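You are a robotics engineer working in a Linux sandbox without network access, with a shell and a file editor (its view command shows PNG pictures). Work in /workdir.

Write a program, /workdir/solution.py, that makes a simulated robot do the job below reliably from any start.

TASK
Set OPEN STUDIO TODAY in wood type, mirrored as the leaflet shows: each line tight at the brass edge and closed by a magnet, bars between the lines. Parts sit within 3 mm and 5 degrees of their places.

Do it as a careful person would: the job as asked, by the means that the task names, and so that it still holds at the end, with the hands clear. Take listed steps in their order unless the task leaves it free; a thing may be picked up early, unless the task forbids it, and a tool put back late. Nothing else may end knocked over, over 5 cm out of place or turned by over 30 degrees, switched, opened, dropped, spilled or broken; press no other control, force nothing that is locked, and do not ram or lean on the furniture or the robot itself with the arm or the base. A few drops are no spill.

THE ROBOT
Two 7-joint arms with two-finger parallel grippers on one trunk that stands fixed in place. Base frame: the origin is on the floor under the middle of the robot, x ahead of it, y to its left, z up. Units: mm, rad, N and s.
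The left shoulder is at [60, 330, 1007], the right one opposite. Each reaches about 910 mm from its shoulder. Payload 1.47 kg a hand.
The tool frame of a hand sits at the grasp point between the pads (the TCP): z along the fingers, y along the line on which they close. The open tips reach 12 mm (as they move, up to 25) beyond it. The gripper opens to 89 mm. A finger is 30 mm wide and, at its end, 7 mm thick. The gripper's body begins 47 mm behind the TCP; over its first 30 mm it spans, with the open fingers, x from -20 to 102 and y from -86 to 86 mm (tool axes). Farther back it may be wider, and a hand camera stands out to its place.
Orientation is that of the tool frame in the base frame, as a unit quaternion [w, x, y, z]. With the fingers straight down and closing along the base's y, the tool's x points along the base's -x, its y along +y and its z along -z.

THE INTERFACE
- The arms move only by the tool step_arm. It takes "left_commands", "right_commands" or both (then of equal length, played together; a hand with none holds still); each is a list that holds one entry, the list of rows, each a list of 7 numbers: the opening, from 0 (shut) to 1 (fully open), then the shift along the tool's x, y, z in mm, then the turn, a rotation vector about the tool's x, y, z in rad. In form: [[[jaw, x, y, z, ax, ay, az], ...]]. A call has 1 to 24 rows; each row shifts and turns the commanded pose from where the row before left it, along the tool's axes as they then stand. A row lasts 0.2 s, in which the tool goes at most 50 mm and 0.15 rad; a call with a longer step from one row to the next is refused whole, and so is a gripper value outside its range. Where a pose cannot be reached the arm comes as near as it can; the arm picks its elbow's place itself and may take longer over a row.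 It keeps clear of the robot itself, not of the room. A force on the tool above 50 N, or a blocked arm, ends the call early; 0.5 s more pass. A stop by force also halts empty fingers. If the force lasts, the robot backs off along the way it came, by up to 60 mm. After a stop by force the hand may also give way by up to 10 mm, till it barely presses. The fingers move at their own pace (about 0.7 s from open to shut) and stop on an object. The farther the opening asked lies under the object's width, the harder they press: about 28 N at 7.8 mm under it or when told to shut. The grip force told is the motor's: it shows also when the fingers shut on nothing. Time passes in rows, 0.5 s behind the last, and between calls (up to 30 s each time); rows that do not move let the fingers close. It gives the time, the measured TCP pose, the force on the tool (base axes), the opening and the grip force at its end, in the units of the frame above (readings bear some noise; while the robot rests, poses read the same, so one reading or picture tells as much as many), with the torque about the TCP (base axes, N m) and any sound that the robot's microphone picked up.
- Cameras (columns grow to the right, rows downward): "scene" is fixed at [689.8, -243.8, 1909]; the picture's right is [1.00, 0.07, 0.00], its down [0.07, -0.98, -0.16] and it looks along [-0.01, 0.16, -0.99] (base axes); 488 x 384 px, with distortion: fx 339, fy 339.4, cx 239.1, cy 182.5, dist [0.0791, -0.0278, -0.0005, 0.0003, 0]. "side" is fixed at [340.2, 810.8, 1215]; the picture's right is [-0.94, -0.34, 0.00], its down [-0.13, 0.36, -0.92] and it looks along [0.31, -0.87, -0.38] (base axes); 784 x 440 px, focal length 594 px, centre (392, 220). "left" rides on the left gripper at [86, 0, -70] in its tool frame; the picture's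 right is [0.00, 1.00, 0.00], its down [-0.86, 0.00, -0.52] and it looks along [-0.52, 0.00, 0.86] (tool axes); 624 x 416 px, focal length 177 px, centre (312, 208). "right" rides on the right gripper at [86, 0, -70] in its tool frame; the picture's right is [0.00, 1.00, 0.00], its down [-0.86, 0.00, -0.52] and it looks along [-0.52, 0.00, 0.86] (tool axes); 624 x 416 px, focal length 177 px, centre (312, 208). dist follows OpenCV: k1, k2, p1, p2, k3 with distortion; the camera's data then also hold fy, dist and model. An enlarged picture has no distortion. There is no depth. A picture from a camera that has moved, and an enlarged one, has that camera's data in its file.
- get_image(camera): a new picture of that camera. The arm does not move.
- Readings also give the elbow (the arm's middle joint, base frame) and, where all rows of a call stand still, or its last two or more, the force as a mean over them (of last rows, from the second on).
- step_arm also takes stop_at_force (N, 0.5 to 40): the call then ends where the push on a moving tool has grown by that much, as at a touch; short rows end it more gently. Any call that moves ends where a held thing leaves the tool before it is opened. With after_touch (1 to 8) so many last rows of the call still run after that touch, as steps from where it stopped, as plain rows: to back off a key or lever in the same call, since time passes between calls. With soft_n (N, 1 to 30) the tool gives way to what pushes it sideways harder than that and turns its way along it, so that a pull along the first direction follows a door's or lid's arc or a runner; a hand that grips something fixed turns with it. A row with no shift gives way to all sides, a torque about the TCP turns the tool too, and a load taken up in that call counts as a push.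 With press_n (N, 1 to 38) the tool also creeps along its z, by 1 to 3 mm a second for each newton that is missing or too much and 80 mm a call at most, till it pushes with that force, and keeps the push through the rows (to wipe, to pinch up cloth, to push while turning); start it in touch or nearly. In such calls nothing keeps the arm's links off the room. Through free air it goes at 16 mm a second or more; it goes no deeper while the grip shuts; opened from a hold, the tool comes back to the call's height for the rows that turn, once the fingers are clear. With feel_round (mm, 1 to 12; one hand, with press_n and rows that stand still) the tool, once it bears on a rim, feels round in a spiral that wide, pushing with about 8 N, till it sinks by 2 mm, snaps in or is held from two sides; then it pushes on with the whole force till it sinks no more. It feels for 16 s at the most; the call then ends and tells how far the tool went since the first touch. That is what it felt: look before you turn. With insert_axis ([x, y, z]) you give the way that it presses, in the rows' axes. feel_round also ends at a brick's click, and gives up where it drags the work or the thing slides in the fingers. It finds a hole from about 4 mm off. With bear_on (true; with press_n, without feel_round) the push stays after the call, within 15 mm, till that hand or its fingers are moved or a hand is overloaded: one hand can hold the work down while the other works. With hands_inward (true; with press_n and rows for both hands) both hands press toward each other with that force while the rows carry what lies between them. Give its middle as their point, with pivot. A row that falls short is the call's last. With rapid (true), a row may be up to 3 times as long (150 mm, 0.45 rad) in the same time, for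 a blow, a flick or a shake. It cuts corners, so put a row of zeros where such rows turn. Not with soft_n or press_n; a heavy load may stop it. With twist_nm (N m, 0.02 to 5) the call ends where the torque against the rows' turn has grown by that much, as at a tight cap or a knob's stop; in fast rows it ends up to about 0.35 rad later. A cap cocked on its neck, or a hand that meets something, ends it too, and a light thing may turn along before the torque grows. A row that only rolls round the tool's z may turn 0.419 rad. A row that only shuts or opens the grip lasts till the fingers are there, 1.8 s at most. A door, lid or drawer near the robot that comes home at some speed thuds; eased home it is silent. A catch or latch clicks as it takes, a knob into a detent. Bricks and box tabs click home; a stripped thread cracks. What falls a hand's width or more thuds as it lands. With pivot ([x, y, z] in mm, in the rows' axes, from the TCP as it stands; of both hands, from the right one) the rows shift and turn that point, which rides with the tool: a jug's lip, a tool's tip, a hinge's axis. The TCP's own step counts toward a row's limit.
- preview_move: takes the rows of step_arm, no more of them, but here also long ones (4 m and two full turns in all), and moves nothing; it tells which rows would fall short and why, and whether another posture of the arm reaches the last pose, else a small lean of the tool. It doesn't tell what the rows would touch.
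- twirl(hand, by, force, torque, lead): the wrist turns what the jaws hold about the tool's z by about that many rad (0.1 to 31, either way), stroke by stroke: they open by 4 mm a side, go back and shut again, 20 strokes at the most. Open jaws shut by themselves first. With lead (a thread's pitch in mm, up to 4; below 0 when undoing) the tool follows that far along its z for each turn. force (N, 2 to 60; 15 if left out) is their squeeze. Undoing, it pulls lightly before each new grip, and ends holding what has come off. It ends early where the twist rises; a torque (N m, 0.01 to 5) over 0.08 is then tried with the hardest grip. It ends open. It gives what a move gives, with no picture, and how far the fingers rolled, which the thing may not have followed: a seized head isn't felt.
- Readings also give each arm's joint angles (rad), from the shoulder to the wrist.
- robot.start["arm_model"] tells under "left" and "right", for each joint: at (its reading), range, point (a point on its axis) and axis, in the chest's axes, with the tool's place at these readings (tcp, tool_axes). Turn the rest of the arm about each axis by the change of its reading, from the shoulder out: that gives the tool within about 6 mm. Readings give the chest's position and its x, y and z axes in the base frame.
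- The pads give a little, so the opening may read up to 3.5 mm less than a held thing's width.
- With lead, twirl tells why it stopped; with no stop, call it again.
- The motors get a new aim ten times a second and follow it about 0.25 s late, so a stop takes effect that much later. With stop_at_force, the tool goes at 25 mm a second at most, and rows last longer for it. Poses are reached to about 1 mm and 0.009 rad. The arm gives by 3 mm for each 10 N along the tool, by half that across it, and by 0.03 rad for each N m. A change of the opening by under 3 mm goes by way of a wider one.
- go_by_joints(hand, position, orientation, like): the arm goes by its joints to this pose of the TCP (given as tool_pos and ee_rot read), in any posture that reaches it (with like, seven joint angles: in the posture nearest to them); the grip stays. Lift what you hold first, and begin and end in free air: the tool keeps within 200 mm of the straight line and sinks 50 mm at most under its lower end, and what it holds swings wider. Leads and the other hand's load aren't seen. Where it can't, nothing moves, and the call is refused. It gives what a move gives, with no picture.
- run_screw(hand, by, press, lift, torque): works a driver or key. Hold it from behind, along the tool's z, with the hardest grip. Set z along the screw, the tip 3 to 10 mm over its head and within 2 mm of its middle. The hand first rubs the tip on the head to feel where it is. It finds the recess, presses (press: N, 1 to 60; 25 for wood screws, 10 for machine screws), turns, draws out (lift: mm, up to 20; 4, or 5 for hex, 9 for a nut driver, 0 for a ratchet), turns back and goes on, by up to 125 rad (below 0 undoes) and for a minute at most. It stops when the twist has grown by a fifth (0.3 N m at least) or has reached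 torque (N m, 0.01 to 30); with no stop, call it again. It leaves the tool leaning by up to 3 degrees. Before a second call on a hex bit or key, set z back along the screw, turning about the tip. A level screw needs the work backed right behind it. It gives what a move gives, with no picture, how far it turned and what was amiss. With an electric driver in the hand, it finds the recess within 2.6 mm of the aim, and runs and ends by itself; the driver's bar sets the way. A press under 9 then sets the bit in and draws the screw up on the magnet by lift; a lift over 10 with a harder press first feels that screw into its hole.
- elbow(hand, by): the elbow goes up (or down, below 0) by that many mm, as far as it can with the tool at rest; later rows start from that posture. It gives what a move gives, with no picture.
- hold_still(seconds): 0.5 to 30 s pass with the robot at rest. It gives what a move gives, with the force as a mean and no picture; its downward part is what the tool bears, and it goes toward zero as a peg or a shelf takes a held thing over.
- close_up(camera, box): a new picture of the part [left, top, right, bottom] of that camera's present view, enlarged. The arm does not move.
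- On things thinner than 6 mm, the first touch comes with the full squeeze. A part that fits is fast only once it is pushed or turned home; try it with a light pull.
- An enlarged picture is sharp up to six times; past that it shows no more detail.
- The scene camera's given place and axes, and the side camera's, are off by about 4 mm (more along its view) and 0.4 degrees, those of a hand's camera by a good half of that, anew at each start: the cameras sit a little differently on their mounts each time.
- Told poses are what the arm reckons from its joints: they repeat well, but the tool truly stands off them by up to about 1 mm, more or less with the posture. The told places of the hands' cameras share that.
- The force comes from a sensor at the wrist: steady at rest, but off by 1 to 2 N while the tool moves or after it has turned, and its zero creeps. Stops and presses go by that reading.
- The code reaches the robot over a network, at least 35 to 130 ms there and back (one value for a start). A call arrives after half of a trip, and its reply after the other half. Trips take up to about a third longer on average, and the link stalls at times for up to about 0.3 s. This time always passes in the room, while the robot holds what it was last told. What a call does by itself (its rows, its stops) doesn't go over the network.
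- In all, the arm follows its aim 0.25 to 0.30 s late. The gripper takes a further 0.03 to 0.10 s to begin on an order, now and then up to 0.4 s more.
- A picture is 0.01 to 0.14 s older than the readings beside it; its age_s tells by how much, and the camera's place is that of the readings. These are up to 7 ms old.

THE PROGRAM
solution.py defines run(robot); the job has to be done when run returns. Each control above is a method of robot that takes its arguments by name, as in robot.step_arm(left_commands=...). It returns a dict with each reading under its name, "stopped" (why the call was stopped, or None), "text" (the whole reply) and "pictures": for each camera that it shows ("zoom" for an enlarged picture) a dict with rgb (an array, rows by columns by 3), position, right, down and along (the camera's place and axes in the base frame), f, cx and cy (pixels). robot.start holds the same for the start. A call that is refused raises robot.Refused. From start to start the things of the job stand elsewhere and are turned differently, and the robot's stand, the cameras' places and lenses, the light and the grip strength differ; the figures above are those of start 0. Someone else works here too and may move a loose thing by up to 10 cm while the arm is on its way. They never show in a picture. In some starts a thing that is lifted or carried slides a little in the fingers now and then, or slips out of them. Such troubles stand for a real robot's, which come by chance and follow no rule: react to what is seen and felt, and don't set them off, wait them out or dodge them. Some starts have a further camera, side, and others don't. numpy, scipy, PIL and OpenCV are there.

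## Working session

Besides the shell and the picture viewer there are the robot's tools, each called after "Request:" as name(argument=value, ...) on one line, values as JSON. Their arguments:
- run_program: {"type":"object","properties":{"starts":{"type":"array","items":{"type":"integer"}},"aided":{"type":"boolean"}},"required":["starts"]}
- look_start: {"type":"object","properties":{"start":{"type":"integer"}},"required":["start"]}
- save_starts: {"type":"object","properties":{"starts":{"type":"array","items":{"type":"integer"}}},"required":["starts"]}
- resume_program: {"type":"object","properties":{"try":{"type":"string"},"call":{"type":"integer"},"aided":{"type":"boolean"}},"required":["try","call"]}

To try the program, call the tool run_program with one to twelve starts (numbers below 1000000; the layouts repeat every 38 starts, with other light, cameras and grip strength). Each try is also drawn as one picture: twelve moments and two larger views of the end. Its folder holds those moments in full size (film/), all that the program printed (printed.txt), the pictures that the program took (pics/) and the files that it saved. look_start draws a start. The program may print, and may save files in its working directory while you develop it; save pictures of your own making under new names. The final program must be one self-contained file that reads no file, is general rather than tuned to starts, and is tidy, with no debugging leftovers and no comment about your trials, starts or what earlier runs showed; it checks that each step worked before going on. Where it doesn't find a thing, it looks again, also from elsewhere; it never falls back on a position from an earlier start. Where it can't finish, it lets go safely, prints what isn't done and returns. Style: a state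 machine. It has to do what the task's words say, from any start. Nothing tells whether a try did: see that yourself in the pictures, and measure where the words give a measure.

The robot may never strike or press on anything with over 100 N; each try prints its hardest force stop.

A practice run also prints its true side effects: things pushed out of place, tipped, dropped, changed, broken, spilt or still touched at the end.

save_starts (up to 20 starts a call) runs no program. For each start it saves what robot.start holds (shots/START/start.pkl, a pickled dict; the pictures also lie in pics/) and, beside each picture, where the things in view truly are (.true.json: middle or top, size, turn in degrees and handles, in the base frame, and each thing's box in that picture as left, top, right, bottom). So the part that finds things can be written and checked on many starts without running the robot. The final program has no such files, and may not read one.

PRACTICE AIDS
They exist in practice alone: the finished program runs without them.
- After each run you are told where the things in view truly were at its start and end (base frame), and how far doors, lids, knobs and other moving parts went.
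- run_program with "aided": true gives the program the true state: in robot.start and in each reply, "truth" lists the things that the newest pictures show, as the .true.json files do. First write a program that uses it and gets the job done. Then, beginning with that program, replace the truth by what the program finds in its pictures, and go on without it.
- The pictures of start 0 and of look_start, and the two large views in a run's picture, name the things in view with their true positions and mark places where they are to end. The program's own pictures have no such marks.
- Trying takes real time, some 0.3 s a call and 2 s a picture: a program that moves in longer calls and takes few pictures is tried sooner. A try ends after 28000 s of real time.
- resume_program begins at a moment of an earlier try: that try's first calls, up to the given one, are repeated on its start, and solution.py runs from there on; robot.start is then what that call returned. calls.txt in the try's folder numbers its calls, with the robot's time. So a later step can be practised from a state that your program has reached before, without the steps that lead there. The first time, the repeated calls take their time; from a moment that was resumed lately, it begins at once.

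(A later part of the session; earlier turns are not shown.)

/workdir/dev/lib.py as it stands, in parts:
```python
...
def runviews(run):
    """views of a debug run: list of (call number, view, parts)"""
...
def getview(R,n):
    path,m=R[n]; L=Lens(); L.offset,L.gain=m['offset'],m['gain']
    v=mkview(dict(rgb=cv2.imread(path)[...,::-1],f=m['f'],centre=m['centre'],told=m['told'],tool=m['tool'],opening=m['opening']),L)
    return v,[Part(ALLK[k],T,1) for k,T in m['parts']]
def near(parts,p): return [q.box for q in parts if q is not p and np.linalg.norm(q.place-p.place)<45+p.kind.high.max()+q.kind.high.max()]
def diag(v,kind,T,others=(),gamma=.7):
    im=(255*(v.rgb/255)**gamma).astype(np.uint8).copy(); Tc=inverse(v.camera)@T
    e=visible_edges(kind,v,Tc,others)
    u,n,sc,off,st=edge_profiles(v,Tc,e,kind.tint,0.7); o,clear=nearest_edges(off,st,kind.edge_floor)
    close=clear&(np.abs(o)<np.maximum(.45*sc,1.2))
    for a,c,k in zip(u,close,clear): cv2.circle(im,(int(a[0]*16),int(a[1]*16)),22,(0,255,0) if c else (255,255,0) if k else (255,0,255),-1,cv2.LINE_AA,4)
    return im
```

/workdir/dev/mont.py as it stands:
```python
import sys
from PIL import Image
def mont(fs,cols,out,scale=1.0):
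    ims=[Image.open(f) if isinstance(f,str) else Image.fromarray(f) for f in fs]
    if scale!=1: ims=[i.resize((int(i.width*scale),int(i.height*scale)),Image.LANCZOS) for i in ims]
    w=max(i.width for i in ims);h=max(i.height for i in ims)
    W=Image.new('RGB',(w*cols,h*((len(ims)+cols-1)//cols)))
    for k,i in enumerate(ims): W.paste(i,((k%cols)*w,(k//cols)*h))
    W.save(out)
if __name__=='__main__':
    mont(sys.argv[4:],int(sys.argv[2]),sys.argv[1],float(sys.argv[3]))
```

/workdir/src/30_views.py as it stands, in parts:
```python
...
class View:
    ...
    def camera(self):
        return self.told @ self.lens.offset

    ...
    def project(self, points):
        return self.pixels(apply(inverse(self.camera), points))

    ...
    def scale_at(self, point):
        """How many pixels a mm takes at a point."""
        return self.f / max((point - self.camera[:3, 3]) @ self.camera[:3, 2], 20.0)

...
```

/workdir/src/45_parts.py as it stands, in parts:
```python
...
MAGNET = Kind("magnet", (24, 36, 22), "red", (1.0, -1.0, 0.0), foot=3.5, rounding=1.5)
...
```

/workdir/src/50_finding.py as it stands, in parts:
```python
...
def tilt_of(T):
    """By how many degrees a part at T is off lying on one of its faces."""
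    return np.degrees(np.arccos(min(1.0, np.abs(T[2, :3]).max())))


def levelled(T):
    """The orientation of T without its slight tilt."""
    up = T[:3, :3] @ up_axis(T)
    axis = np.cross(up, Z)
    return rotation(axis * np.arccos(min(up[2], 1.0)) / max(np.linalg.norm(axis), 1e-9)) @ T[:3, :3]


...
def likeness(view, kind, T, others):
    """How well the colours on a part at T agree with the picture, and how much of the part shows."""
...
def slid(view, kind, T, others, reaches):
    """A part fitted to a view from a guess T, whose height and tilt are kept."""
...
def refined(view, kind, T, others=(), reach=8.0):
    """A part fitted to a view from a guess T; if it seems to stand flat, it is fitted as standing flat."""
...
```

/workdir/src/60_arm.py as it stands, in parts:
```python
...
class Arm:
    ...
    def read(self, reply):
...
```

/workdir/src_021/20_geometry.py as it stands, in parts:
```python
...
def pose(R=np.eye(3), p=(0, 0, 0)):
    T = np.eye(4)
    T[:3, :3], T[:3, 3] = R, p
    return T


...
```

Request:
run_program(starts=[37,38,39,40,41,42,43,44,45,46,47,48])

```text
start 37: the program ran to its end; ended at 972 s after 683 calls; force stops 0; side effects: none; picture: runs/022_start37/film.png
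truly, at the start (base frame, mm): spacing bar middle [627.0, -302.0, 764.0], turned 0.0 degrees; spacing bar middle [627.0, -8.0, 764.0], turned 0.0 degrees; letter o block middle [609.0, 63.0, 770.0], turned 165.0 degrees; letter p block middle [603.0, -529.0, 766.0], turned 131.0 degrees; letter e block middle [643.0, 121.0, 770.0], turned -112.0 degrees; letter n block middle [723.0, -350.0, 770.0], turned -39.0 degrees; red block magnet middle [699.0, 166.0, 769.0], turned -90.0 degrees; letter s block middle [679.0, -552.0, 762.0], turned -129.0 degrees; letter t block middle [546.0, 71.0, 770.0], turned -111.0 degrees; letter u block middle [756.0, -177.0, 765.0], turned -173.0 degrees; letter d block middle [594.0, 173.0, 770.0], turned -121.0 degrees; letter i block middle [624.0, -365.0, 770.0], turned -125.0 degrees; letter o block middle [536.0, 165.0, 770.0], turned 149.0 degrees; red block magnet middle [699.0, -476.0, 769.0], turned -90.0 degrees; letter t block middle [564.0, 240.0, 762.0], turned 141.0 degrees; letter o block middle [795.0, -446.0, 762.0], turned 92.0 degrees
truly, at the end (base frame, mm): spacing bar middle [657.0, -155.0, 768.0], turned 90.0 degrees; spacing bar middle [598.0, -155.0, 768.0], turned 90.0 degrees; letter o block middle [686.0, -235.0, 774.0], turned -90.0 degrees; letter p block middle [686.0, -210.0, 774.0], turned -90.0 degrees; letter e block middle [686.0, -189.0, 774.0], turned -90.0 degrees; letter n block middle [686.0, -165.0, 774.0], turned 90.0 degrees; red block magnet middle [569.0, -111.0, 773.0], turned 90.0 degrees; letter s block middle [627.0, -237.0, 774.0], turned 90.0 degrees; letter t block middle [627.0, -216.0, 774.0], turned -90.0 degrees; letter u block middle [627.0, -192.0, 774.0], turned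 -90.0 degrees; letter d block middle [628.0, -166.0, 774.0], turned -90.0 degrees; letter i block middle [627.0, -147.0, 774.0], turned 90.0 degrees; letter o block middle [628.0, -127.0, 774.0], turned 90.0 degrees; red block magnet middle [686.0, -139.0, 773.0], turned 90.0 degrees; letter t block middle [568.0, -238.0, 774.0], turned -90.0 degrees; letter o block middle [569.0, -214.0, 774.0], turned -90.0 degrees
Trying again for a bar: the part is not where it was.
Trying again for the P of OPEN: the part left the fingers.
All three lines are set and closed.

start 38: the program ran to its end; ended at 859 s after 609 calls; force stops 0; side effects: none; picture: runs/022_start38/film.png
truly, at the start (base frame, mm): spacing bar middle [677.0, -252.0, 764.0], turned 0.0 degrees; spacing bar middle [677.0, 42.0, 764.0], turned 0.0 degrees; letter o block middle [691.0, 321.0, 762.0], turned 6.0 degrees; letter p block middle [823.0, -164.0, 762.0], turned -153.0 degrees; letter e block middle [605.0, 98.0, 770.0], turned -90.0 degrees; letter n block middle [650.0, -297.0, 770.0], turned 115.0 degrees; red block magnet middle [761.0, 228.0, 769.0], turned -68.0 degrees; letter s block middle [859.0, -330.0, 762.0], turned -56.0 degrees; letter t block middle [579.0, 150.0, 770.0], turned 23.0 degrees; letter u block middle [844.0, -521.0, 762.0], turned -97.0 degrees; letter d block middle [662.0, 104.0, 770.0], turned 98.0 degrees; letter i block middle [645.0, -501.0, 762.0], turned 101.0 degrees; letter o block middle [583.0, 207.0, 770.0], turned 170.0 degrees; red block magnet middle [749.0, -426.0, 769.0], turned -90.0 degrees; letter t block middle [660.0, 167.0, 770.0], turned 155.0 degrees; letter o block middle [769.0, -358.0, 770.0], turned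 32.0 degrees
truly, at the end (base frame, mm): spacing bar middle [706.0, -105.0, 768.0], turned 90.0 degrees; spacing bar middle [648.0, -105.0, 768.0], turned 90.0 degrees; letter o block middle [677.0, -77.0, 774.0], turned -90.0 degrees; letter p block middle [736.0, -160.0, 774.0], turned -90.0 degrees; letter e block middle [736.0, -139.0, 774.0], turned -90.0 degrees; letter n block middle [735.0, -115.0, 774.0], turned -90.0 degrees; red block magnet middle [618.0, -61.0, 773.0], turned -90.0 degrees; letter s block middle [677.0, -187.0, 774.0], turned 90.0 degrees; letter t block middle [677.0, -165.0, 774.0], turned -90.0 degrees; letter u block middle [677.0, -141.0, 774.0], turned -90.0 degrees; letter d block middle [677.0, -115.0, 774.0], turned -90.0 degrees; letter i block middle [677.0, -96.0, 774.0], turned -90.0 degrees; letter o block middle [619.0, -164.0, 774.0], turned -90.0 degrees; red block magnet middle [677.0, -52.0, 773.0], turned -90.0 degrees; letter t block middle [618.0, -187.0, 774.0], turned -90.0 degrees; letter o block middle [736.0, -185.0, 774.0], turned 90.0 degrees
Trying again for a bar: the part is not where it was.
All three lines are set and closed.

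start 39: the program ran to its end; ended at 869 s after 615 calls; force stops 0; side effects: none; picture: runs/022_start39/film.png
truly, at the start (base frame, mm): spacing bar middle [577.0, -302.0, 764.0], turned 0.0 degrees; spacing bar middle [577.0, -8.0, 764.0], turned 0.0 degrees; letter o block middle [577.0, 107.0, 770.0], turned -90.0 degrees; letter p block middle [563.0, -375.0, 770.0], turned -114.0 degrees; letter e block middle [626.0, 243.0, 762.0], turned 62.0 degrees; letter n block middle [709.0, -353.0, 766.0], turned -24.0 degrees; red block magnet middle [649.0, 166.0, 769.0], turned -90.0 degrees; letter s block middle [483.0, -547.0, 762.0], turned -41.0 degrees; letter t block middle [556.0, 227.0, 762.0], turned -72.0 degrees; letter u block middle [759.0, -230.0, 762.0], turned 42.0 degrees; letter d block middle [528.0, 117.0, 770.0], turned -13.0 degrees; letter i block middle [622.0, -590.0, 762.0], turned 170.0 degrees; letter o block middle [644.0, 38.0, 770.0], turned 9.0 degrees; red block magnet middle [649.0, -476.0, 769.0], turned -90.0 degrees; letter t block middle [577.0, 48.0, 770.0], turned -90.0 degrees; letter o block middle [730.0, -170.0, 762.0], turned -70.0 degrees
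truly, at the end (base frame, mm): spacing bar middle [607.0, -155.0, 768.0], turned 90.0 degrees; spacing bar middle [548.0, -156.0, 768.0], turned 90.0 degrees; letter o block middle [577.0, -127.0, 774.0], turned 90.0 degrees; letter p block middle [636.0, -210.0, 774.0], turned -90.0 degrees; letter e block middle [636.0, -189.0, 774.0], turned -90.0 degrees; letter n block middle [636.0, -165.0, 774.0], turned -90.0 degrees; red block magnet middle [519.0, -111.0, 773.0], turned 90.0 degrees; letter s block middle [577.0, -237.0, 774.0], turned 90.0 degrees; letter t block middle [519.0, -238.0, 774.0], turned -90.0 degrees; letter u block middle [578.0, -191.0, 774.0], turned -90.0 degrees; letter d block middle [578.0, -166.0, 774.0], turned -90.0 degrees; letter i block middle [577.0, -147.0, 774.0], turned -90.0 degrees; letter o block middle [636.0, -235.0, 774.0], turned -90.0 degrees; red block magnet middle [637.0, -139.0, 773.0], turned 90.0 degrees; letter t block middle [577.0, -215.0, 774.0], turned -90.0 degrees; letter o block middle [519.0, -214.0, 774.0], turned 90.0 degrees
Trying again for the A of TODAY: the part left the fingers.
All three lines are set and closed.

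start 40: the program ran to its end; ended at 922 s after 596 calls; force stops 0; side effects: none; picture: runs/022_start40/film.png
truly, at the start (base frame, mm): spacing bar middle [627.0, -202.0, 764.0], turned 0.0 degrees; spacing bar middle [627.0, 92.0, 764.0], turned 0.0 degrees; letter o block middle [627.0, 207.0, 770.0], turned -90.0 degrees; letter p block middle [786.0, -106.0, 762.0], turned 142.0 degrees; letter e block middle [550.0, 197.0, 770.0], turned -179.0 degrees; letter n block middle [783.0, -254.0, 762.0], turned 81.0 degrees; red block magnet middle [699.0, 266.0, 769.0], turned -90.0 degrees; letter s block middle [784.0, -366.0, 762.0], turned 138.0 degrees; letter t block middle [674.0, 387.0, 762.0], turned 48.0 degrees; letter u block middle [617.0, -493.0, 762.0], turned 113.0 degrees; letter d block middle [555.0, 266.0, 770.0], turned -90.0 degrees; letter i block middle [721.0, -443.0, 762.0], turned -74.0 degrees; letter o block middle [576.0, 337.0, 762.0], turned -115.0 degrees; red block magnet middle [713.0, -390.0, 769.0], turned -137.0 degrees; letter t block middle [615.0, 130.0, 770.0], turned 92.0 degrees; letter o block middle [561.0, -285.0, 770.0], turned 45.0 degrees
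truly, at the end (base frame, mm): spacing bar middle [657.0, -55.0, 768.0], turned 90.0 degrees; spacing bar middle [598.0, -56.0, 768.0], turned 90.0 degrees; letter o block middle [627.0, -27.0, 774.0], turned -90.0 degrees; letter p block middle [686.0, -110.0, 774.0], turned -90.0 degrees; letter e block middle [686.0, -89.0, 774.0], turned -90.0 degrees; letter n block middle [686.0, -65.0, 774.0], turned 90.0 degrees; red block magnet middle [628.0, -2.0, 773.0], turned 90.0 degrees; letter s block middle [627.0, -137.0, 774.0], turned 90.0 degrees; letter t block middle [568.0, -138.0, 774.0], turned -90.0 degrees; letter u block middle [628.0, -92.0, 774.0], turned -90.0 degrees; letter d block middle [627.0, -66.0, 774.0], turned -90.0 degrees; letter i block middle [627.0, -47.0, 774.0], turned 90.0 degrees; letter o block middle [569.0, -114.0, 774.0], turned 90.0 degrees; red block magnet middle [686.0, -39.0, 773.0], turned 90.0 degrees; letter t block middle [627.0, -116.0, 774.0], turned -90.0 degrees; letter o block middle [686.0, -135.0, 774.0], turned -90.0 degrees
All three lines are set and closed.

start 41: the program ran to its end; ended at 882 s after 607 calls; force stops 0; side effects: none; picture: runs/022_start41/film.png
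truly, at the start (base frame, mm): spacing bar middle [627.0, -202.0, 764.0], turned 0.0 degrees; spacing bar middle [627.0, 92.0, 764.0], turned 0.0 degrees; letter o block middle [555.0, 351.0, 762.0], turned -102.0 degrees; letter p block middle [803.0, -205.0, 762.0], turned 131.0 degrees; letter e block middle [555.0, 148.0, 770.0], turned -90.0 degrees; letter n block middle [535.0, -390.0, 770.0], turned 27.0 degrees; red block magnet middle [714.0, 385.0, 761.0], turned -24.0 degrees; letter s block middle [683.0, -473.0, 762.0], turned -107.0 degrees; letter t block middle [618.0, 218.0, 770.0], turned 114.0 degrees; letter u block middle [553.0, -318.0, 770.0], turned -76.0 degrees; letter d block middle [644.0, 282.0, 770.0], turned -69.0 degrees; letter i block middle [624.0, -324.0, 770.0], turned 55.0 degrees; letter o block middle [555.0, 207.0, 770.0], turned -90.0 degrees; red block magnet middle [689.0, -371.0, 769.0], turned 141.0 degrees; letter t block middle [635.0, 132.0, 770.0], turned 92.0 degrees; letter o block middle [617.0, -500.0, 762.0], turned -172.0 degrees
truly, at the end (base frame, mm): spacing bar middle [656.0, -55.0, 768.0], turned 90.0 degrees; spacing bar middle [598.0, -56.0, 768.0], turned 90.0 degrees; letter o block middle [627.0, -27.0, 774.0], turned 90.0 degrees; letter p block middle [686.0, -110.0, 774.0], turned -90.0 degrees; letter e block middle [686.0, -89.0, 774.0], turned -90.0 degrees; letter n block middle [685.0, -65.0, 774.0], turned -90.0 degrees; red block magnet middle [567.0, -11.0, 773.0], turned -90.0 degrees; letter s block middle [627.0, -137.0, 774.0], turned 90.0 degrees; letter t block middle [568.0, -137.0, 774.0], turned -90.0 degrees; letter u block middle [627.0, -91.0, 774.0], turned -90.0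 degrees; letter d block middle [627.0, -66.0, 774.0], turned -90.0 degrees; letter i block middle [627.0, -47.0, 774.0], turned -90.0 degrees; letter o block middle [568.0, -114.0, 774.0], turned 90.0 degrees; red block magnet middle [687.0, -38.0, 773.0], turned -90.0 degrees; letter t block middle [627.0, -115.0, 774.0], turned -90.0 degrees; letter o block middle [686.0, -135.0, 774.0], turned 90.0 degrees
Trying again for the I of STUDIO: the part is not where it was.
All three lines are set and closed.

start 42: the program ran to its end; ended at 889 s after 627 calls; force stops 0; side effects: none; picture: runs/022_start42/film.png
truly, at the start (base frame, mm): spacing bar middle [627.0, -252.0, 764.0], turned 0.0 degrees; spacing bar middle [627.0, 42.0, 764.0], turned 0.0 degrees; letter o block middle [696.0, 82.0, 770.0], turned 107.0 degrees; letter p block middle [611.0, -326.0, 770.0], turned -108.0 degrees; letter e block middle [555.0, 98.0, 770.0], turned -90.0 degrees; letter n block middle [590.0, -551.0, 762.0], turned -41.0 degrees; red block magnet middle [699.0, 216.0, 769.0], turned -90.0 degrees; letter s block middle [801.0, -282.0, 762.0], turned -72.0 degrees; letter t block middle [637.0, 289.0, 762.0], turned -2.0 degrees; letter u block middle [555.0, -308.0, 770.0], turned -90.0 degrees; letter d block middle [685.0, 267.0, 767.0], turned -10.0 degrees; letter i block middle [786.0, -209.0, 762.0], turned -122.0 degrees; letter o block middle [555.0, 157.0, 770.0], turned -90.0 degrees; red block magnet middle [699.0, -426.0, 769.0], turned -90.0 degrees; letter t block middle [787.0, -156.0, 762.0], turned -4.0 degrees; letter o block middle [677.0, -530.0, 762.0], turned 177.0 degrees
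truly, at the end (base frame, mm): spacing bar middle [657.0, -106.0, 768.0], turned 90.0 degrees; spacing bar middle [598.0, -106.0, 768.0], turned 90.0 degrees; letter o block middle [568.0, -165.0, 774.0], turned 90.0 degrees; letter p block middle [686.0, -161.0, 774.0], turned -90.0 degrees; letter e block middle [686.0, -139.0, 774.0], turned -90.0 degrees; letter n block middle [686.0, -115.0, 774.0], turned -90.0 degrees; red block magnet middle [626.0, -53.0, 773.0], turned 90.0 degrees; letter s block middle [627.0, -187.0, 774.0], turned 90.0 degrees; letter t block middle [628.0, -166.0, 774.0], turned -90.0 degrees; letter u block middle [628.0, -142.0, 774.0], turned -90.0 degrees; letter d block middle [568.0, -139.0, 774.0], turned -90.0 degrees; letter i block middle [627.0, -97.0, 774.0], turned 90.0 degrees; letter o block middle [627.0, -78.0, 774.0], turned 90.0 degrees; red block magnet middle [685.0, -89.0, 773.0], turned 90.0 degrees; letter t block middle [568.0, -188.0, 774.0], turned -90.0 degrees; letter o block middle [686.0, -185.0, 774.0], turned 90.0 degrees
All three lines are set and closed.

start 43: the program ran to its end; ended at 929 s after 646 calls; force stops 0; side effects: none; picture: runs/022_start43/film.png
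truly, at the start (base frame, mm): spacing bar middle [627.0, -102.0, 764.0], turned 0.0 degrees; spacing bar middle [627.0, 192.0, 764.0], turned 0.0 degrees; letter o block middle [627.0, 307.0, 770.0], turned -90.0 degrees; letter p block middle [746.0, -348.0, 762.0], turned 84.0 degrees; letter e block middle [570.0, 358.0, 770.0], turned -74.0 degrees; letter n block middle [550.0, -332.0, 766.0], turned -119.0 degrees; red block magnet middle [699.0, 366.0, 769.0], turned -90.0 degrees; letter s block middle [800.0, -68.0, 762.0], turned 109.0 degrees; letter t block middle [714.0, 308.0, 770.0], turned 20.0 degrees; letter u block middle [568.0, -205.0, 770.0], turned -113.0 degrees; letter d block middle [693.0, 437.0, 762.0], turned -78.0 degrees; letter i block middle [674.0, -341.0, 762.0], turned -24.0 degrees; letter o block middle [555.0, 307.0, 770.0], turned -90.0 degrees; red block magnet middle [699.0, -276.0, 769.0], turned -90.0 degrees; letter t block middle [541.0, 424.0, 766.0], turned 38.0 degrees; letter o block middle [622.0, -353.0, 762.0], turned -16.0 degrees
truly, at the end (base frame, mm): spacing bar middle [656.0, 45.0, 768.0], turned 90.0 degrees; spacing bar middle [597.0, 44.0, 768.0], turned 90.0 degrees; letter o block middle [627.0, 73.0, 774.0], turned 90.0 degrees; letter p block middle [685.0, -11.0, 774.0], turned -90.0 degrees; letter e block middle [686.0, 11.0, 774.0], turned -90.0 degrees; letter n block middle [685.0, 35.0, 774.0], turned 90.0 degrees; red block magnet middle [684.0, 61.0, 773.0], turned 90.0 degrees; letter s block middle [627.0, -37.0, 774.0], turned -90.0 degrees; letter t block middle [568.0, -38.0, 774.0], turned -90.0 degrees; letter u block middle [626.0, 8.0, 774.0], turned -90.0 degrees; letter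 d block middle [627.0, 34.0, 774.0], turned -90.0 degrees; letter i block middle [626.0, 53.0, 774.0], turned 90.0 degrees; letter o block middle [568.0, -14.0, 774.0], turned 90.0 degrees; red block magnet middle [568.0, 89.0, 773.0], turned 90.0 degrees; letter t block middle [627.0, -16.0, 774.0], turned -90.0 degrees; letter o block middle [685.0, -35.0, 774.0], turned 90.0 degrees
Trying again for the P of OPEN: the part left the fingers.
All three lines are set and closed.

start 44: the program ran to its end; ended at 920 s after 629 calls; force stops 0; side effects: none; picture: runs/022_start44/film.png
truly, at the start (base frame, mm): spacing bar middle [577.0, -202.0, 764.0], turned 0.0 degrees; spacing bar middle [577.0, 92.0, 764.0], turned 0.0 degrees; letter o block middle [498.0, 144.0, 770.0], turned -147.0 degrees; letter p block middle [732.0, -129.0, 762.0], turned 51.0 degrees; letter e block middle [473.0, 288.0, 770.0], turned -111.0 degrees; letter n block middle [740.0, -59.0, 762.0], turned 55.0 degrees; red block magnet middle [649.0, 266.0, 769.0], turned -90.0 degrees; letter s block middle [557.0, -438.0, 762.0], turned -45.0 degrees; letter t block middle [493.0, 344.0, 762.0], turned 90.0 degrees; letter u block middle [507.0, -354.0, 770.0], turned 96.0 degrees; letter d block middle [553.0, 356.0, 762.0], turned 19.0 degrees; letter i block middle [617.0, -271.0, 770.0], turned -49.0 degrees; letter o block middle [526.0, 261.0, 770.0], turned 170.0 degrees; red block magnet middle [649.0, -376.0, 769.0], turned -90.0 degrees; letter t block middle [636.0, 342.0, 762.0], turned -167.0 degrees; letter o block middle [678.0, -449.0, 762.0], turned -94.0 degrees
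truly, at the end (base frame, mm): spacing bar middle [607.0, -55.0, 768.0], turned 90.0 degrees; spacing bar middle [548.0, -56.0, 768.0], turned 90.0 degrees; letter o block middle [518.0, -114.0, 774.0], turned 90.0 degrees; letter p block middle [636.0, -111.0, 774.0], turned -90.0 degrees; letter e block middle [636.0, -89.0, 774.0], turned -90.0 degrees; letter n block middle [636.0, -65.0, 774.0], turned -90.0 degrees; red block magnet middle [578.0, -2.0, 773.0], turned 90.0 degrees; letter s block middle [577.0, -137.0, 774.0], turned 90.0 degrees; letter t block middle [577.0, -116.0, 774.0], turned -90.0 degrees; letter u block middle [577.0, -92.0, 774.0], turned -90.0 degrees; letter d block middle [518.0, -89.0, 774.0], turned -90.0 degrees; letter i block middle [578.0, -47.0, 774.0], turned 90.0 degrees; letter o block middle [578.0, -27.0, 774.0], turned -90.0 degrees; red block magnet middle [637.0, -39.0, 773.0], turned 90.0 degrees; letter t block middle [518.0, -138.0, 774.0], turned -90.0 degrees; letter o block middle [636.0, -135.0, 774.0], turned 90.0 degrees
Trying again for the I of STUDIO: the part left the fingers.
All three lines are set and closed.

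start 45: the program ran to its end; ended at 918 s after 617 calls; force stops 0; side effects: none; picture: runs/022_start45/film.png
truly, at the start (base frame, mm): spacing bar middle [677.0, -202.0, 764.0], turned 0.0 degrees; spacing bar middle [677.0, 92.0, 764.0], turned 0.0 degrees; letter o block middle [655.0, 342.0, 762.0], turned 98.0 degrees; letter p block middle [660.0, -323.0, 770.0], turned 12.0 degrees; letter e block middle [605.0, 148.0, 770.0], turned -90.0 degrees; letter n block middle [708.0, -509.0, 762.0], turned -151.0 degrees; red block magnet middle [749.0, 266.0, 769.0], turned -90.0 degrees; letter s block middle [850.0, -147.0, 762.0], turned -26.0 degrees; letter t block middle [707.0, 135.0, 770.0], turned -15.0 degrees; letter u block middle [703.0, -448.0, 762.0], turned 86.0 degrees; letter d block middle [582.0, 229.0, 770.0], turned -65.0 degrees; letter i block middle [664.0, -259.0, 770.0], turned -51.0 degrees; letter o block middle [659.0, 250.0, 770.0], turned -101.0 degrees; red block magnet middle [749.0, -376.0, 769.0], turned -90.0 degrees; letter t block middle [661.0, 159.0, 770.0], turned -162.0 degrees; letter o block middle [713.0, -318.0, 770.0], turned -150.0 degrees
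truly, at the end (base frame, mm): spacing bar middle [706.0, -55.0, 768.0], turned 90.0 degrees; spacing bar middle [648.0, -57.0, 768.0], turned -90.0 degrees; letter o block middle [618.0, -115.0, 774.0], turned -90.0 degrees; letter p block middle [736.0, -111.0, 774.0], turned -90.0 degrees; letter e block middle [736.0, -89.0, 774.0], turned -90.0 degrees; letter n block middle [736.0, -65.0, 774.0], turned -90.0 degrees; red block magnet middle [677.0, -2.0, 773.0], turned -90.0 degrees; letter s block middle [677.0, -137.0, 774.0], turned -90.0 degrees; letter t block middle [677.0, -116.0, 774.0], turned -90.0 degrees; letter u block middle [677.0, -92.0, 774.0], turned -90.0 degrees; letter d block middle [677.0, -66.0, 774.0], turned -90.0 degrees; letter i block middle [677.0, -47.0, 774.0], turned 90.0 degrees; letter o block middle [677.0, -27.0, 774.0], turned 90.0 degrees; red block magnet middle [618.0, -11.0, 773.0], turned -90.0 degrees; letter t block middle [619.0, -138.0, 774.0], turned -90.0 degrees; letter o block middle [736.0, -135.0, 774.0], turned 90.0 degrees
Trying again for the magnet of STUDIO: the part left the fingers.
All three lines are set and closed.

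start 46: the program ran to its end; ended at 1033 s after 689 calls; force stops 0; side effects: none; picture: runs/022_start46/film.png
truly, at the start (base frame, mm): spacing bar middle [527.0, -252.0, 764.0], turned 0.0 degrees; spacing bar middle [527.0, 42.0, 764.0], turned 0.0 degrees; letter o block middle [458.0, 186.0, 770.0], turned -93.0 degrees; letter p block middle [600.0, -319.0, 770.0], turned 39.0 degrees; letter e block middle [484.0, 147.0, 770.0], turned -87.0 degrees; letter n block middle [549.0, -531.0, 762.0], turned -128.0 degrees; red block magnet middle [525.0, 331.0, 761.0], turned 62.0 degrees; letter s block middle [668.0, -314.0, 762.0], turned 34.0 degrees; letter t block middle [599.0, 98.0, 770.0], turned -90.0 degrees; letter u block middle [615.0, -384.0, 770.0], turned -137.0 degrees; letter d block middle [464.0, 317.0, 762.0], turned 37.0 degrees; letter i block middle [695.0, -122.0, 762.0], turned -120.0 degrees; letter o block middle [600.0, 213.0, 770.0], turned -32.0 degrees; red block magnet middle [585.0, -438.0, 769.0], turned 99.0 degrees; letter t block middle [542.0, 128.0, 770.0], turned -160.0 degrees; letter o block middle [475.0, -364.0, 770.0], turned 8.0 degrees
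truly, at the end (base frame, mm): spacing bar middle [557.0, -105.0, 768.0], turned 90.0 degrees; spacing bar middle [498.0, -106.0, 768.0], turned 90.0 degrees; letter o block middle [527.0, -78.0, 774.0], turned 90.0 degrees; letter p block middle [586.0, -161.0, 774.0], turned -90.0 degrees; letter e block middle [586.0, -139.0, 774.0], turned -90.0 degrees; letter n block middle [586.0, -115.0, 774.0], turned 90.0 degrees; red block magnet middle [528.0, -53.0, 773.0], turned -90.0 degrees; letter s block middle [527.0, -187.0, 774.0], turned -90.0 degrees; letter t block middle [469.0, -188.0, 774.0], turned -90.0 degrees; letter u block middle [527.0, -142.0, 774.0], turned -90.0 degrees; letter d block middle [468.0, -139.0, 774.0], turned -90.0 degrees; letter i block middle [527.0, -97.0, 774.0], turned 90.0 degrees; letter o block middle [468.0, -165.0, 774.0], turned 90.0 degrees; red block magnet middle [586.0, -89.0, 773.0], turned -90.0 degrees; letter t block middle [527.0, -166.0, 774.0], turned -90.0 degrees; letter o block middle [586.0, -185.0, 774.0], turned -90.0 degrees
Trying again for a bar: the part left the fingers.
Trying again for the O of STUDIO: the part left the fingers.
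Trying again for the O of TODAY: the part left the fingers.
All three lines are set and closed.

start 47: the program ran to its end; ended at 962 s after 678 calls; force stops 0; side effects: none; picture: runs/022_start47/film.png
truly, at the start (base frame, mm): spacing bar middle [677.0, -152.0, 764.0], turned 0.0 degrees; spacing bar middle [677.0, 142.0, 764.0], turned 0.0 degrees; letter o block middle [568.0, 393.0, 762.0], turned 173.0 degrees; letter p block middle [580.0, -260.0, 770.0], turned -110.0 degrees; letter e block middle [576.0, 220.0, 770.0], turned 37.0 degrees; letter n block middle [671.0, -253.0, 770.0], turned 115.0 degrees; red block magnet middle [761.0, 389.0, 761.0], turned 52.0 degrees; letter s block middle [716.0, -396.0, 762.0], turned 134.0 degrees; letter t block middle [643.0, 297.0, 770.0], turned 120.0 degrees; letter u block middle [806.0, -213.0, 766.0], turned -120.0 degrees; letter d block middle [734.0, 333.0, 770.0], turned -164.0 degrees; letter i block middle [848.0, -62.0, 762.0], turned 83.0 degrees; letter o block middle [666.0, 242.0, 770.0], turned 101.0 degrees; red block magnet middle [749.0, -326.0, 769.0], turned -90.0 degrees; letter t block middle [690.0, 192.0, 770.0], turned 167.0 degrees; letter o block middle [761.0, -461.0, 762.0], turned 165.0 degrees
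truly, at the end (base frame, mm): spacing bar middle [706.0, -5.0, 768.0], turned 90.0 degrees; spacing bar middle [648.0, -6.0, 768.0], turned 90.0 degrees; letter o block middle [618.0, -64.0, 774.0], turned 90.0 degrees; letter p block middle [736.0, -60.0, 774.0], turned -90.0 degrees; letter e block middle [736.0, -39.0, 774.0], turned -90.0 degrees; letter n block middle [736.0, -15.0, 774.0], turned -90.0 degrees; red block magnet middle [736.0, 11.0, 773.0], turned -90.0 degrees; letter s block middle [677.0, -87.0, 774.0], turned -90.0 degrees; letter t block middle [677.0, -66.0, 774.0], turned -90.0 degrees; letter u block middle [677.0, -42.0, 774.0], turned -90.0 degrees; letter d block middle [618.0, -39.0, 774.0], turned -90.0 degrees; letter i block middle [677.0, 3.0, 774.0], turned -90.0 degrees; letter o block middle [677.0, 23.0, 774.0], turned -90.0 degrees; red block magnet middle [619.0, 39.0, 773.0], turned 90.0 degrees; letter t block middle [618.0, -88.0, 774.0], turned -90.0 degrees; letter o block middle [736.0, -85.0, 774.0], turned -90.0 degrees
Trying again for the U of STUDIO: the part is not where it was.
Trying again for the O of TODAY: the part left the fingers.
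All three lines are set and closed.

start 48: the program ran to its end; ended at 910 s after 669 calls; force stops 0; side effects: none; picture: runs/022_start48/film.png
truly, at the start (base frame, mm): spacing bar middle [527.0, -202.0, 764.0], turned 0.0 degrees; spacing bar middle [527.0, 92.0, 764.0], turned 0.0 degrees; letter o block middle [456.0, 325.0, 766.0], turned -168.0 degrees; letter p block middle [537.0, -273.0, 770.0], turned 172.0 degrees; letter e block middle [513.0, 196.0, 770.0], turned -69.0 degrees; letter n block middle [610.0, -502.0, 762.0], turned -35.0 degrees; red block magnet middle [601.0, 207.0, 769.0], turned -173.0 degrees; letter s block middle [705.0, -134.0, 762.0], turned -36.0 degrees; letter t block middle [599.0, 148.0, 770.0], turned -90.0 degrees; letter u block middle [438.0, -326.0, 770.0], turned 103.0 degrees; letter d block middle [455.0, 266.0, 770.0], turned -90.0 degrees; letter i block middle [681.0, -68.0, 762.0], turned 140.0 degrees; letter o block middle [440.0, 194.0, 770.0], turned 18.0 degrees; red block magnet middle [599.0, -376.0, 769.0], turned -90.0 degrees; letter t block middle [538.0, 137.0, 770.0], turned 53.0 degrees; letter o block middle [476.0, -253.0, 770.0], turned -128.0 degrees
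truly, at the end (base frame, mm): spacing bar middle [557.0, -55.0, 768.0], turned 90.0 degrees; spacing bar middle [498.0, -55.0, 768.0], turned 90.0 degrees; letter o block middle [469.0, -114.0, 774.0], turned 90.0 degrees; letter p block middle [586.0, -111.0, 774.0], turned -90.0 degrees; letter e block middle [586.0, -89.0, 774.0], turned -90.0 degrees; letter n block middle [586.0, -65.0, 774.0], turned 90.0 degrees; red block magnet middle [468.0, -11.0, 773.0], turned 90.0 degrees; letter s block middle [528.0, -137.0, 774.0], turned 90.0 degrees; letter t block middle [468.0, -138.0, 774.0], turned -90.0 degrees; letter u block middle [528.0, -92.0, 774.0], turned -90.0 degrees; letter d block middle [469.0, -89.0, 774.0], turned -90.0 degrees; letter i block middle [528.0, -47.0, 774.0], turned -90.0 degrees; letter o block middle [586.0, -135.0, 774.0], turned -90.0 degrees; red block magnet middle [587.0, -39.0, 773.0], turned 90.0 degrees; letter t block middle [528.0, -116.0, 774.0], turned -90.0 degrees; letter o block middle [527.0, -27.0, 774.0], turned 90.0 degrees
Trying again for the O of STUDIO: the part is not where it was.
Trying again for the A of TODAY: the part left the fingers.
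Not set: the magnet of STUDIO.
```

```bash
cd /workdir; grep -n "magnet" runs/022_start48/log.txt | cut -c1-140 | tail -22; tail -42 runs/022_start48/log.txt | cut -c1-130
```

```text
265:606 1292   measured magnet 1.0 [-0.24  0.34 -0.  ] 0.1 True
271:611 1298   measured magnet 1.0 [ 0.65  0.01 -0.  ] 0.1 True
278:612 1299   measured magnet 1.0 [-0.59  1.35 -2.26] 0.9 False
284:613 1301   measured magnet 0.98 [-0.38  0.97 -0.  ] 0.5 True
290:618 1306   measured magnet 1.0 [ 0.7   0.07 -0.  ] 0.0 True
302:620 1309   measured magnet 0.98 [-0.33  1.02 -0.  ] 0.5 True
303:624 1312   found magnet at (0, 53) 0.99 z 11.0 yaw 90 [-0. -0.  1.] 1 
309:629 1318   measured magnet 1.0 [ 0.72 -0.01 -0.  ] 0.0 True
316:630 1320   measured magnet 1.0 [-0.46  1.25 -2.06] 0.5 False
322:631 1322   measured magnet 0.98 [-0.32  0.96 -0.  ] 0.5 True
328:636 1328   measured magnet 1.0 [ 0.73  0.08 -0.  ] 0.1 True
340:638 1332   measured magnet 0.98 [-0.36  1.   -0.  ] 0.5 True
341:642 1336   found magnet at (0, 53) 1.0 z 11.0 yaw 90 [0. 0. 1.] 1 
347:647 1342   measured magnet 1.0 [ 0.6   0.05 -0.  ] 0.1 True
354:648 1343   measured magnet 1.0 [-0.69  1.46 -2.45] 1.3 False
360:649 1345   measured magnet 0.98 [-0.35  1.03 -0.  ] 0.5 True
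366:654 1351   measured magnet 1.0 [ 0.56  0.12 -0.  ] 0.1 True
378:656 1354   measured magnet 0.97 [-0.42  1.09 -0.  ] 0.6 True
379:660 1358   found magnet at (-0, 53) 0.99 z 11.0 yaw 90 [-0. -0.  1.] 1 
385:665 1364   measured magnet 0.99 [ 0.73  0.03 -0.  ] 0.0 True
392:666 1365   measured magnet 1.0 [-0.64  1.5  -2.46] 1.3 False
398:667 1366   measured magnet 0.99 [-0.29  0.97 -0.  ] 0.5 True
649 1345   measured D 1.0 [0.43 0.18 0.  ] 0.0 True
649 1345   measured A 1.0 [0.21 0.25 0.  ] 0.0 True
649 1345   measured Y 1.0 [ 0.33  0.31 -0.  ] 0.0 True
649 1345   measured magnet 0.98 [-0.35  1.03 -0.  ] 0.5 True
653 1349   anchor [-0.07 -0.31  0.32] 0.0 0.89 674 2
654 1351   measured O 1.0 [ 0.04 -0.02  0.  ] 0.0 True
654 1351   measured P 1.0 [-0.09  0.06  0.  ] 0.1 True
654 1351   measured E 1.0 [0.15 0.14 0.  ] 0.0 True
654 1351   measured N 0.99 [-0.05  0.31  0.  ] 0.1 True
654 1351   measured magnet 1.0 [ 0.56  0.12 -0.  ] 0.1 True
655 1353   measured S 0.92 [0.09 0.09 0.  ] 0.2 True
655 1353   measured T 1.0 [-0.   0.1 -0. ] 0.0 True
655 1353   measured U 1.0 [0.28 0.18 0.  ] 0.1 True
655 1353   measured D 1.0 [-0.15  0.29  0.  ] 0.1 True
655 1353   measured I 1.0 [ 0.09  0.34 -0.  ] 0.1 True
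655 1353   measured O 0.94 [-0.02  0.42 -0.  ] 0.1 True
656 1354   measured T 1.0 [-0.44  0.08  0.  ] 0.1 True
656 1354   measured O 1.0 [ 0.1   0.13 -0.  ] 0.1 True
656 1354   measured D 1.0 [0.37 0.25 0.  ] 0.0 True
656 1354   measured A 1.0 [0.15 0.32 0.  ] 0.0 True
656 1354   measured Y 1.0 [ 0.26  0.38 -0.  ] 0.0 True
656 1354   measured magnet 0.97 [-0.42  1.09 -0.  ] 0.6 True
660 1358   found magnet at (-0, 53) 0.99 z 11.0 yaw 90 [-0. -0.  1.] 1 
664 1362   anchor [-0.18  0.08 -0.08] -0.0 0.9 673 2
665 1363   measured O 1.0 [ 0.11 -0.04 -0.  ] 0.0 True
665 1363   measured P 1.0 [-0.03  0.03  0.  ] 0.1 True
665 1364   measured E 1.0 [ 0.23  0.1  -0.  ] 0.1 True
665 1364   measured N 0.99 [0.03 0.26 0.  ] 0.1 True
665 1364   measured magnet 0.99 [ 0.73  0.03 -0.  ] 0.0 True
666 1365   measured S 0.92 [0.2  0.02 0.  ] 0.1 True
666 1365   measured T 1.0 [ 0.09  0.06 -0.  ] 0.0 True
666 1365   measured U 1.0 [0.39 0.12 0.  ] 0.1 True
666 1365   measured D 1.0 [-0.07  0.25  0.  ] 0.1 True
666 1365   measured I 0.99 [0.16 0.29 0.  ] 0.0 True
666 1365   measured O 1.0 [ 0.07  0.4  -0.  ] 0.0 True
666 1365   measured magnet 1.0 [-0.64  1.5  -2.46] 1.3 False
667 1366   measured T 1.0 [-0.26  0.02  0.  ] 0.1 True
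667 1366   measured O 0.99 [ 0.25  0.07 -0.  ] 0.1 True
667 1366   measured D 1.0 [0.52 0.17 0.  ] 0.0 True
667 1366   measured A 0.99 [0.29 0.24 0.  ] 0.0 True
667 1366   measured Y 1.0 [ 0.43  0.29 -0.  ] 0.0 True
667 1366   measured magnet 0.99 [-0.29  0.97 -0.  ] 0.5 True
```

View /workdir/runs/022_start48/film.png

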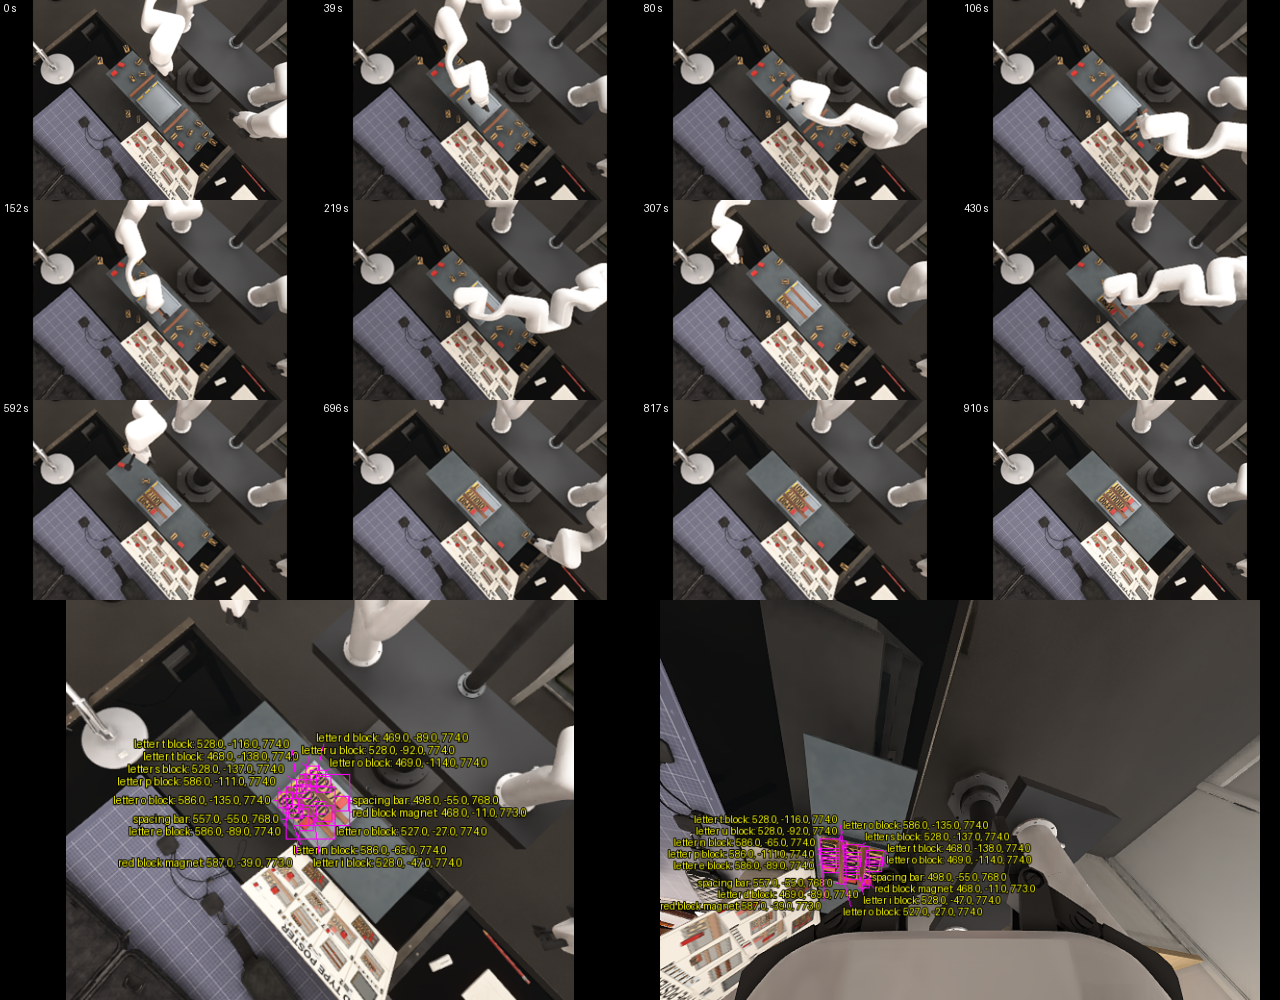

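```bash
cd /workdir; cat > /tmp/a.py <<'E'
exec(open('dev/lib.py').read())
R=runviews('/workdir/runs/022_start48'); ims=[]
for n in (612,666):
    v,parts=getview(R,n)
    p=min(parts,key=lambda p:np.linalg.norm(p.place-[0,53,11])); o=near(parts,p); print(p.place,v.camera[:3,3])
    a=refined(v,MAGNET,p.T,o,2.5); print('refined',a.match,a.place,tilt_of(a.T))
    eye=v.camera[:3,3]; T=a.T; place = eye + (T[:3, 3] - eye) * (11 - eye[2]) / (T[2, 3] - eye[2])
    b=slid(v,MAGNET,pose(levelled(T),place),o,(2,1.5,1,.7)); print('flat',b.match,b.place,likeness(v,MAGNET,b.T,o))
    c=slid(v,MAGNET,p.T,o,(2,1.5,1,.7)); print('flat0',c.match,c.place)
    for q in (a,b):
        im=diag(v,MAGNET,q.T,o); u=v.project(p.place); h=int(30*v.scale_at(p.place))
        ims.append(cv2.resize(cv2.getRectSubPix(im,(2*h,2*h),(float(u[0]),float(u[1]))),(350,350)))
mont(ims,4,'pics/a.png')
E
python /tmp/a.py; grep -h "measured magnet" runs/02[12]*/log.txt | awk '{print int($5*10)/10}' | sort | uniq -c; grep -h "measured" runs/022*/log.txt | grep False | cut -c1-100 | head -20
```

```text
[-0.595 54.053  8.737] [ 35.26  -29.133 226.498]
refined 0.971411349733219 [ 0.053 52.947 11.   ] 1.7075472925031877e-06
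flat 0.9444171641630852 [ 0.06  52.972 11.   ] (np.float64(0.9983838592581187), np.float64(0.5969810970820006))
flat0 0.8681868600007802 [-0.596 53.923  8.737]
[-0.64  54.198  8.544] [ 35.575 -28.694 227.6  ]
refined 0.9703507391021216 [ 0.148 52.944 11.   ] 0.0
flat 0.9955575357947567 [ 0.135 52.925 11.   ] (np.float64(0.9955575357947567), np.float64(0.6273489765038173))
flat0 0.828864215262687 [-0.584 53.983  8.544]
      1 0.5
      4 0.7
      7 0.8
    117 0.9
    108 1
451  975   measured T 0.71 [-0.25 -0.3   0.95] 13.2 False
586 1266   measured magnet 0.54 [ 1.24  3.68 -0.  ] 0.1 False
264  592   measured S 0.98 [-0.97  0.49  1.85] 5.3 False
612 1299   measured magnet 1.0 [-0.59  1.35 -2.26] 0.9 False
630 1320   measured magnet 1.0 [-0.46  1.25 -2.06] 0.5 False
648 1343   measured magnet 1.0 [-0.69  1.46 -2.45] 1.3 False
666 1365   measured magnet 1.0 [-0.64  1.5  -2.46] 1.3 False
```

View /workdir/pics/a.png

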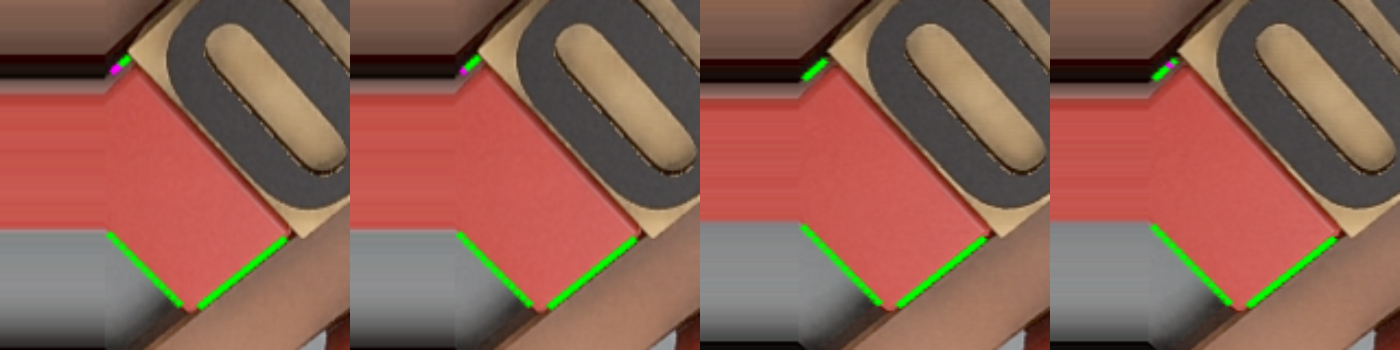

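```bash
cd /workdir; sed -i 's/(612,666)/(611,665)/' /tmp/a.py; python /tmp/a.py
```

```text
[-0.01  52.897 10.999] [ 35.26  -29.133 226.498]
refined 0.9997830588370267 [-0.595 54.053  8.737] 0.930104007575467
flat 0.6883115345333682 [ 0.001 53.046 10.999] (np.float64(0.9987265403033189), np.float64(0.7644828505609984))
flat0 0.7018087371467977 [ 0.003 53.06  10.999]
[-0.001 53.276 10.999] [ 35.575 -28.694 227.7  ]
refined 0.9997982554797403 [-0.64  54.198  8.544] 1.2521710720083203
flat 0.7138550728323628 [ 0.046 53.093 10.999] (np.float64(0.9967033092376386), np.float64(0.7661368117240174))
flat0 0.7007346470053523 [ 0.046 53.086 10.998]
```

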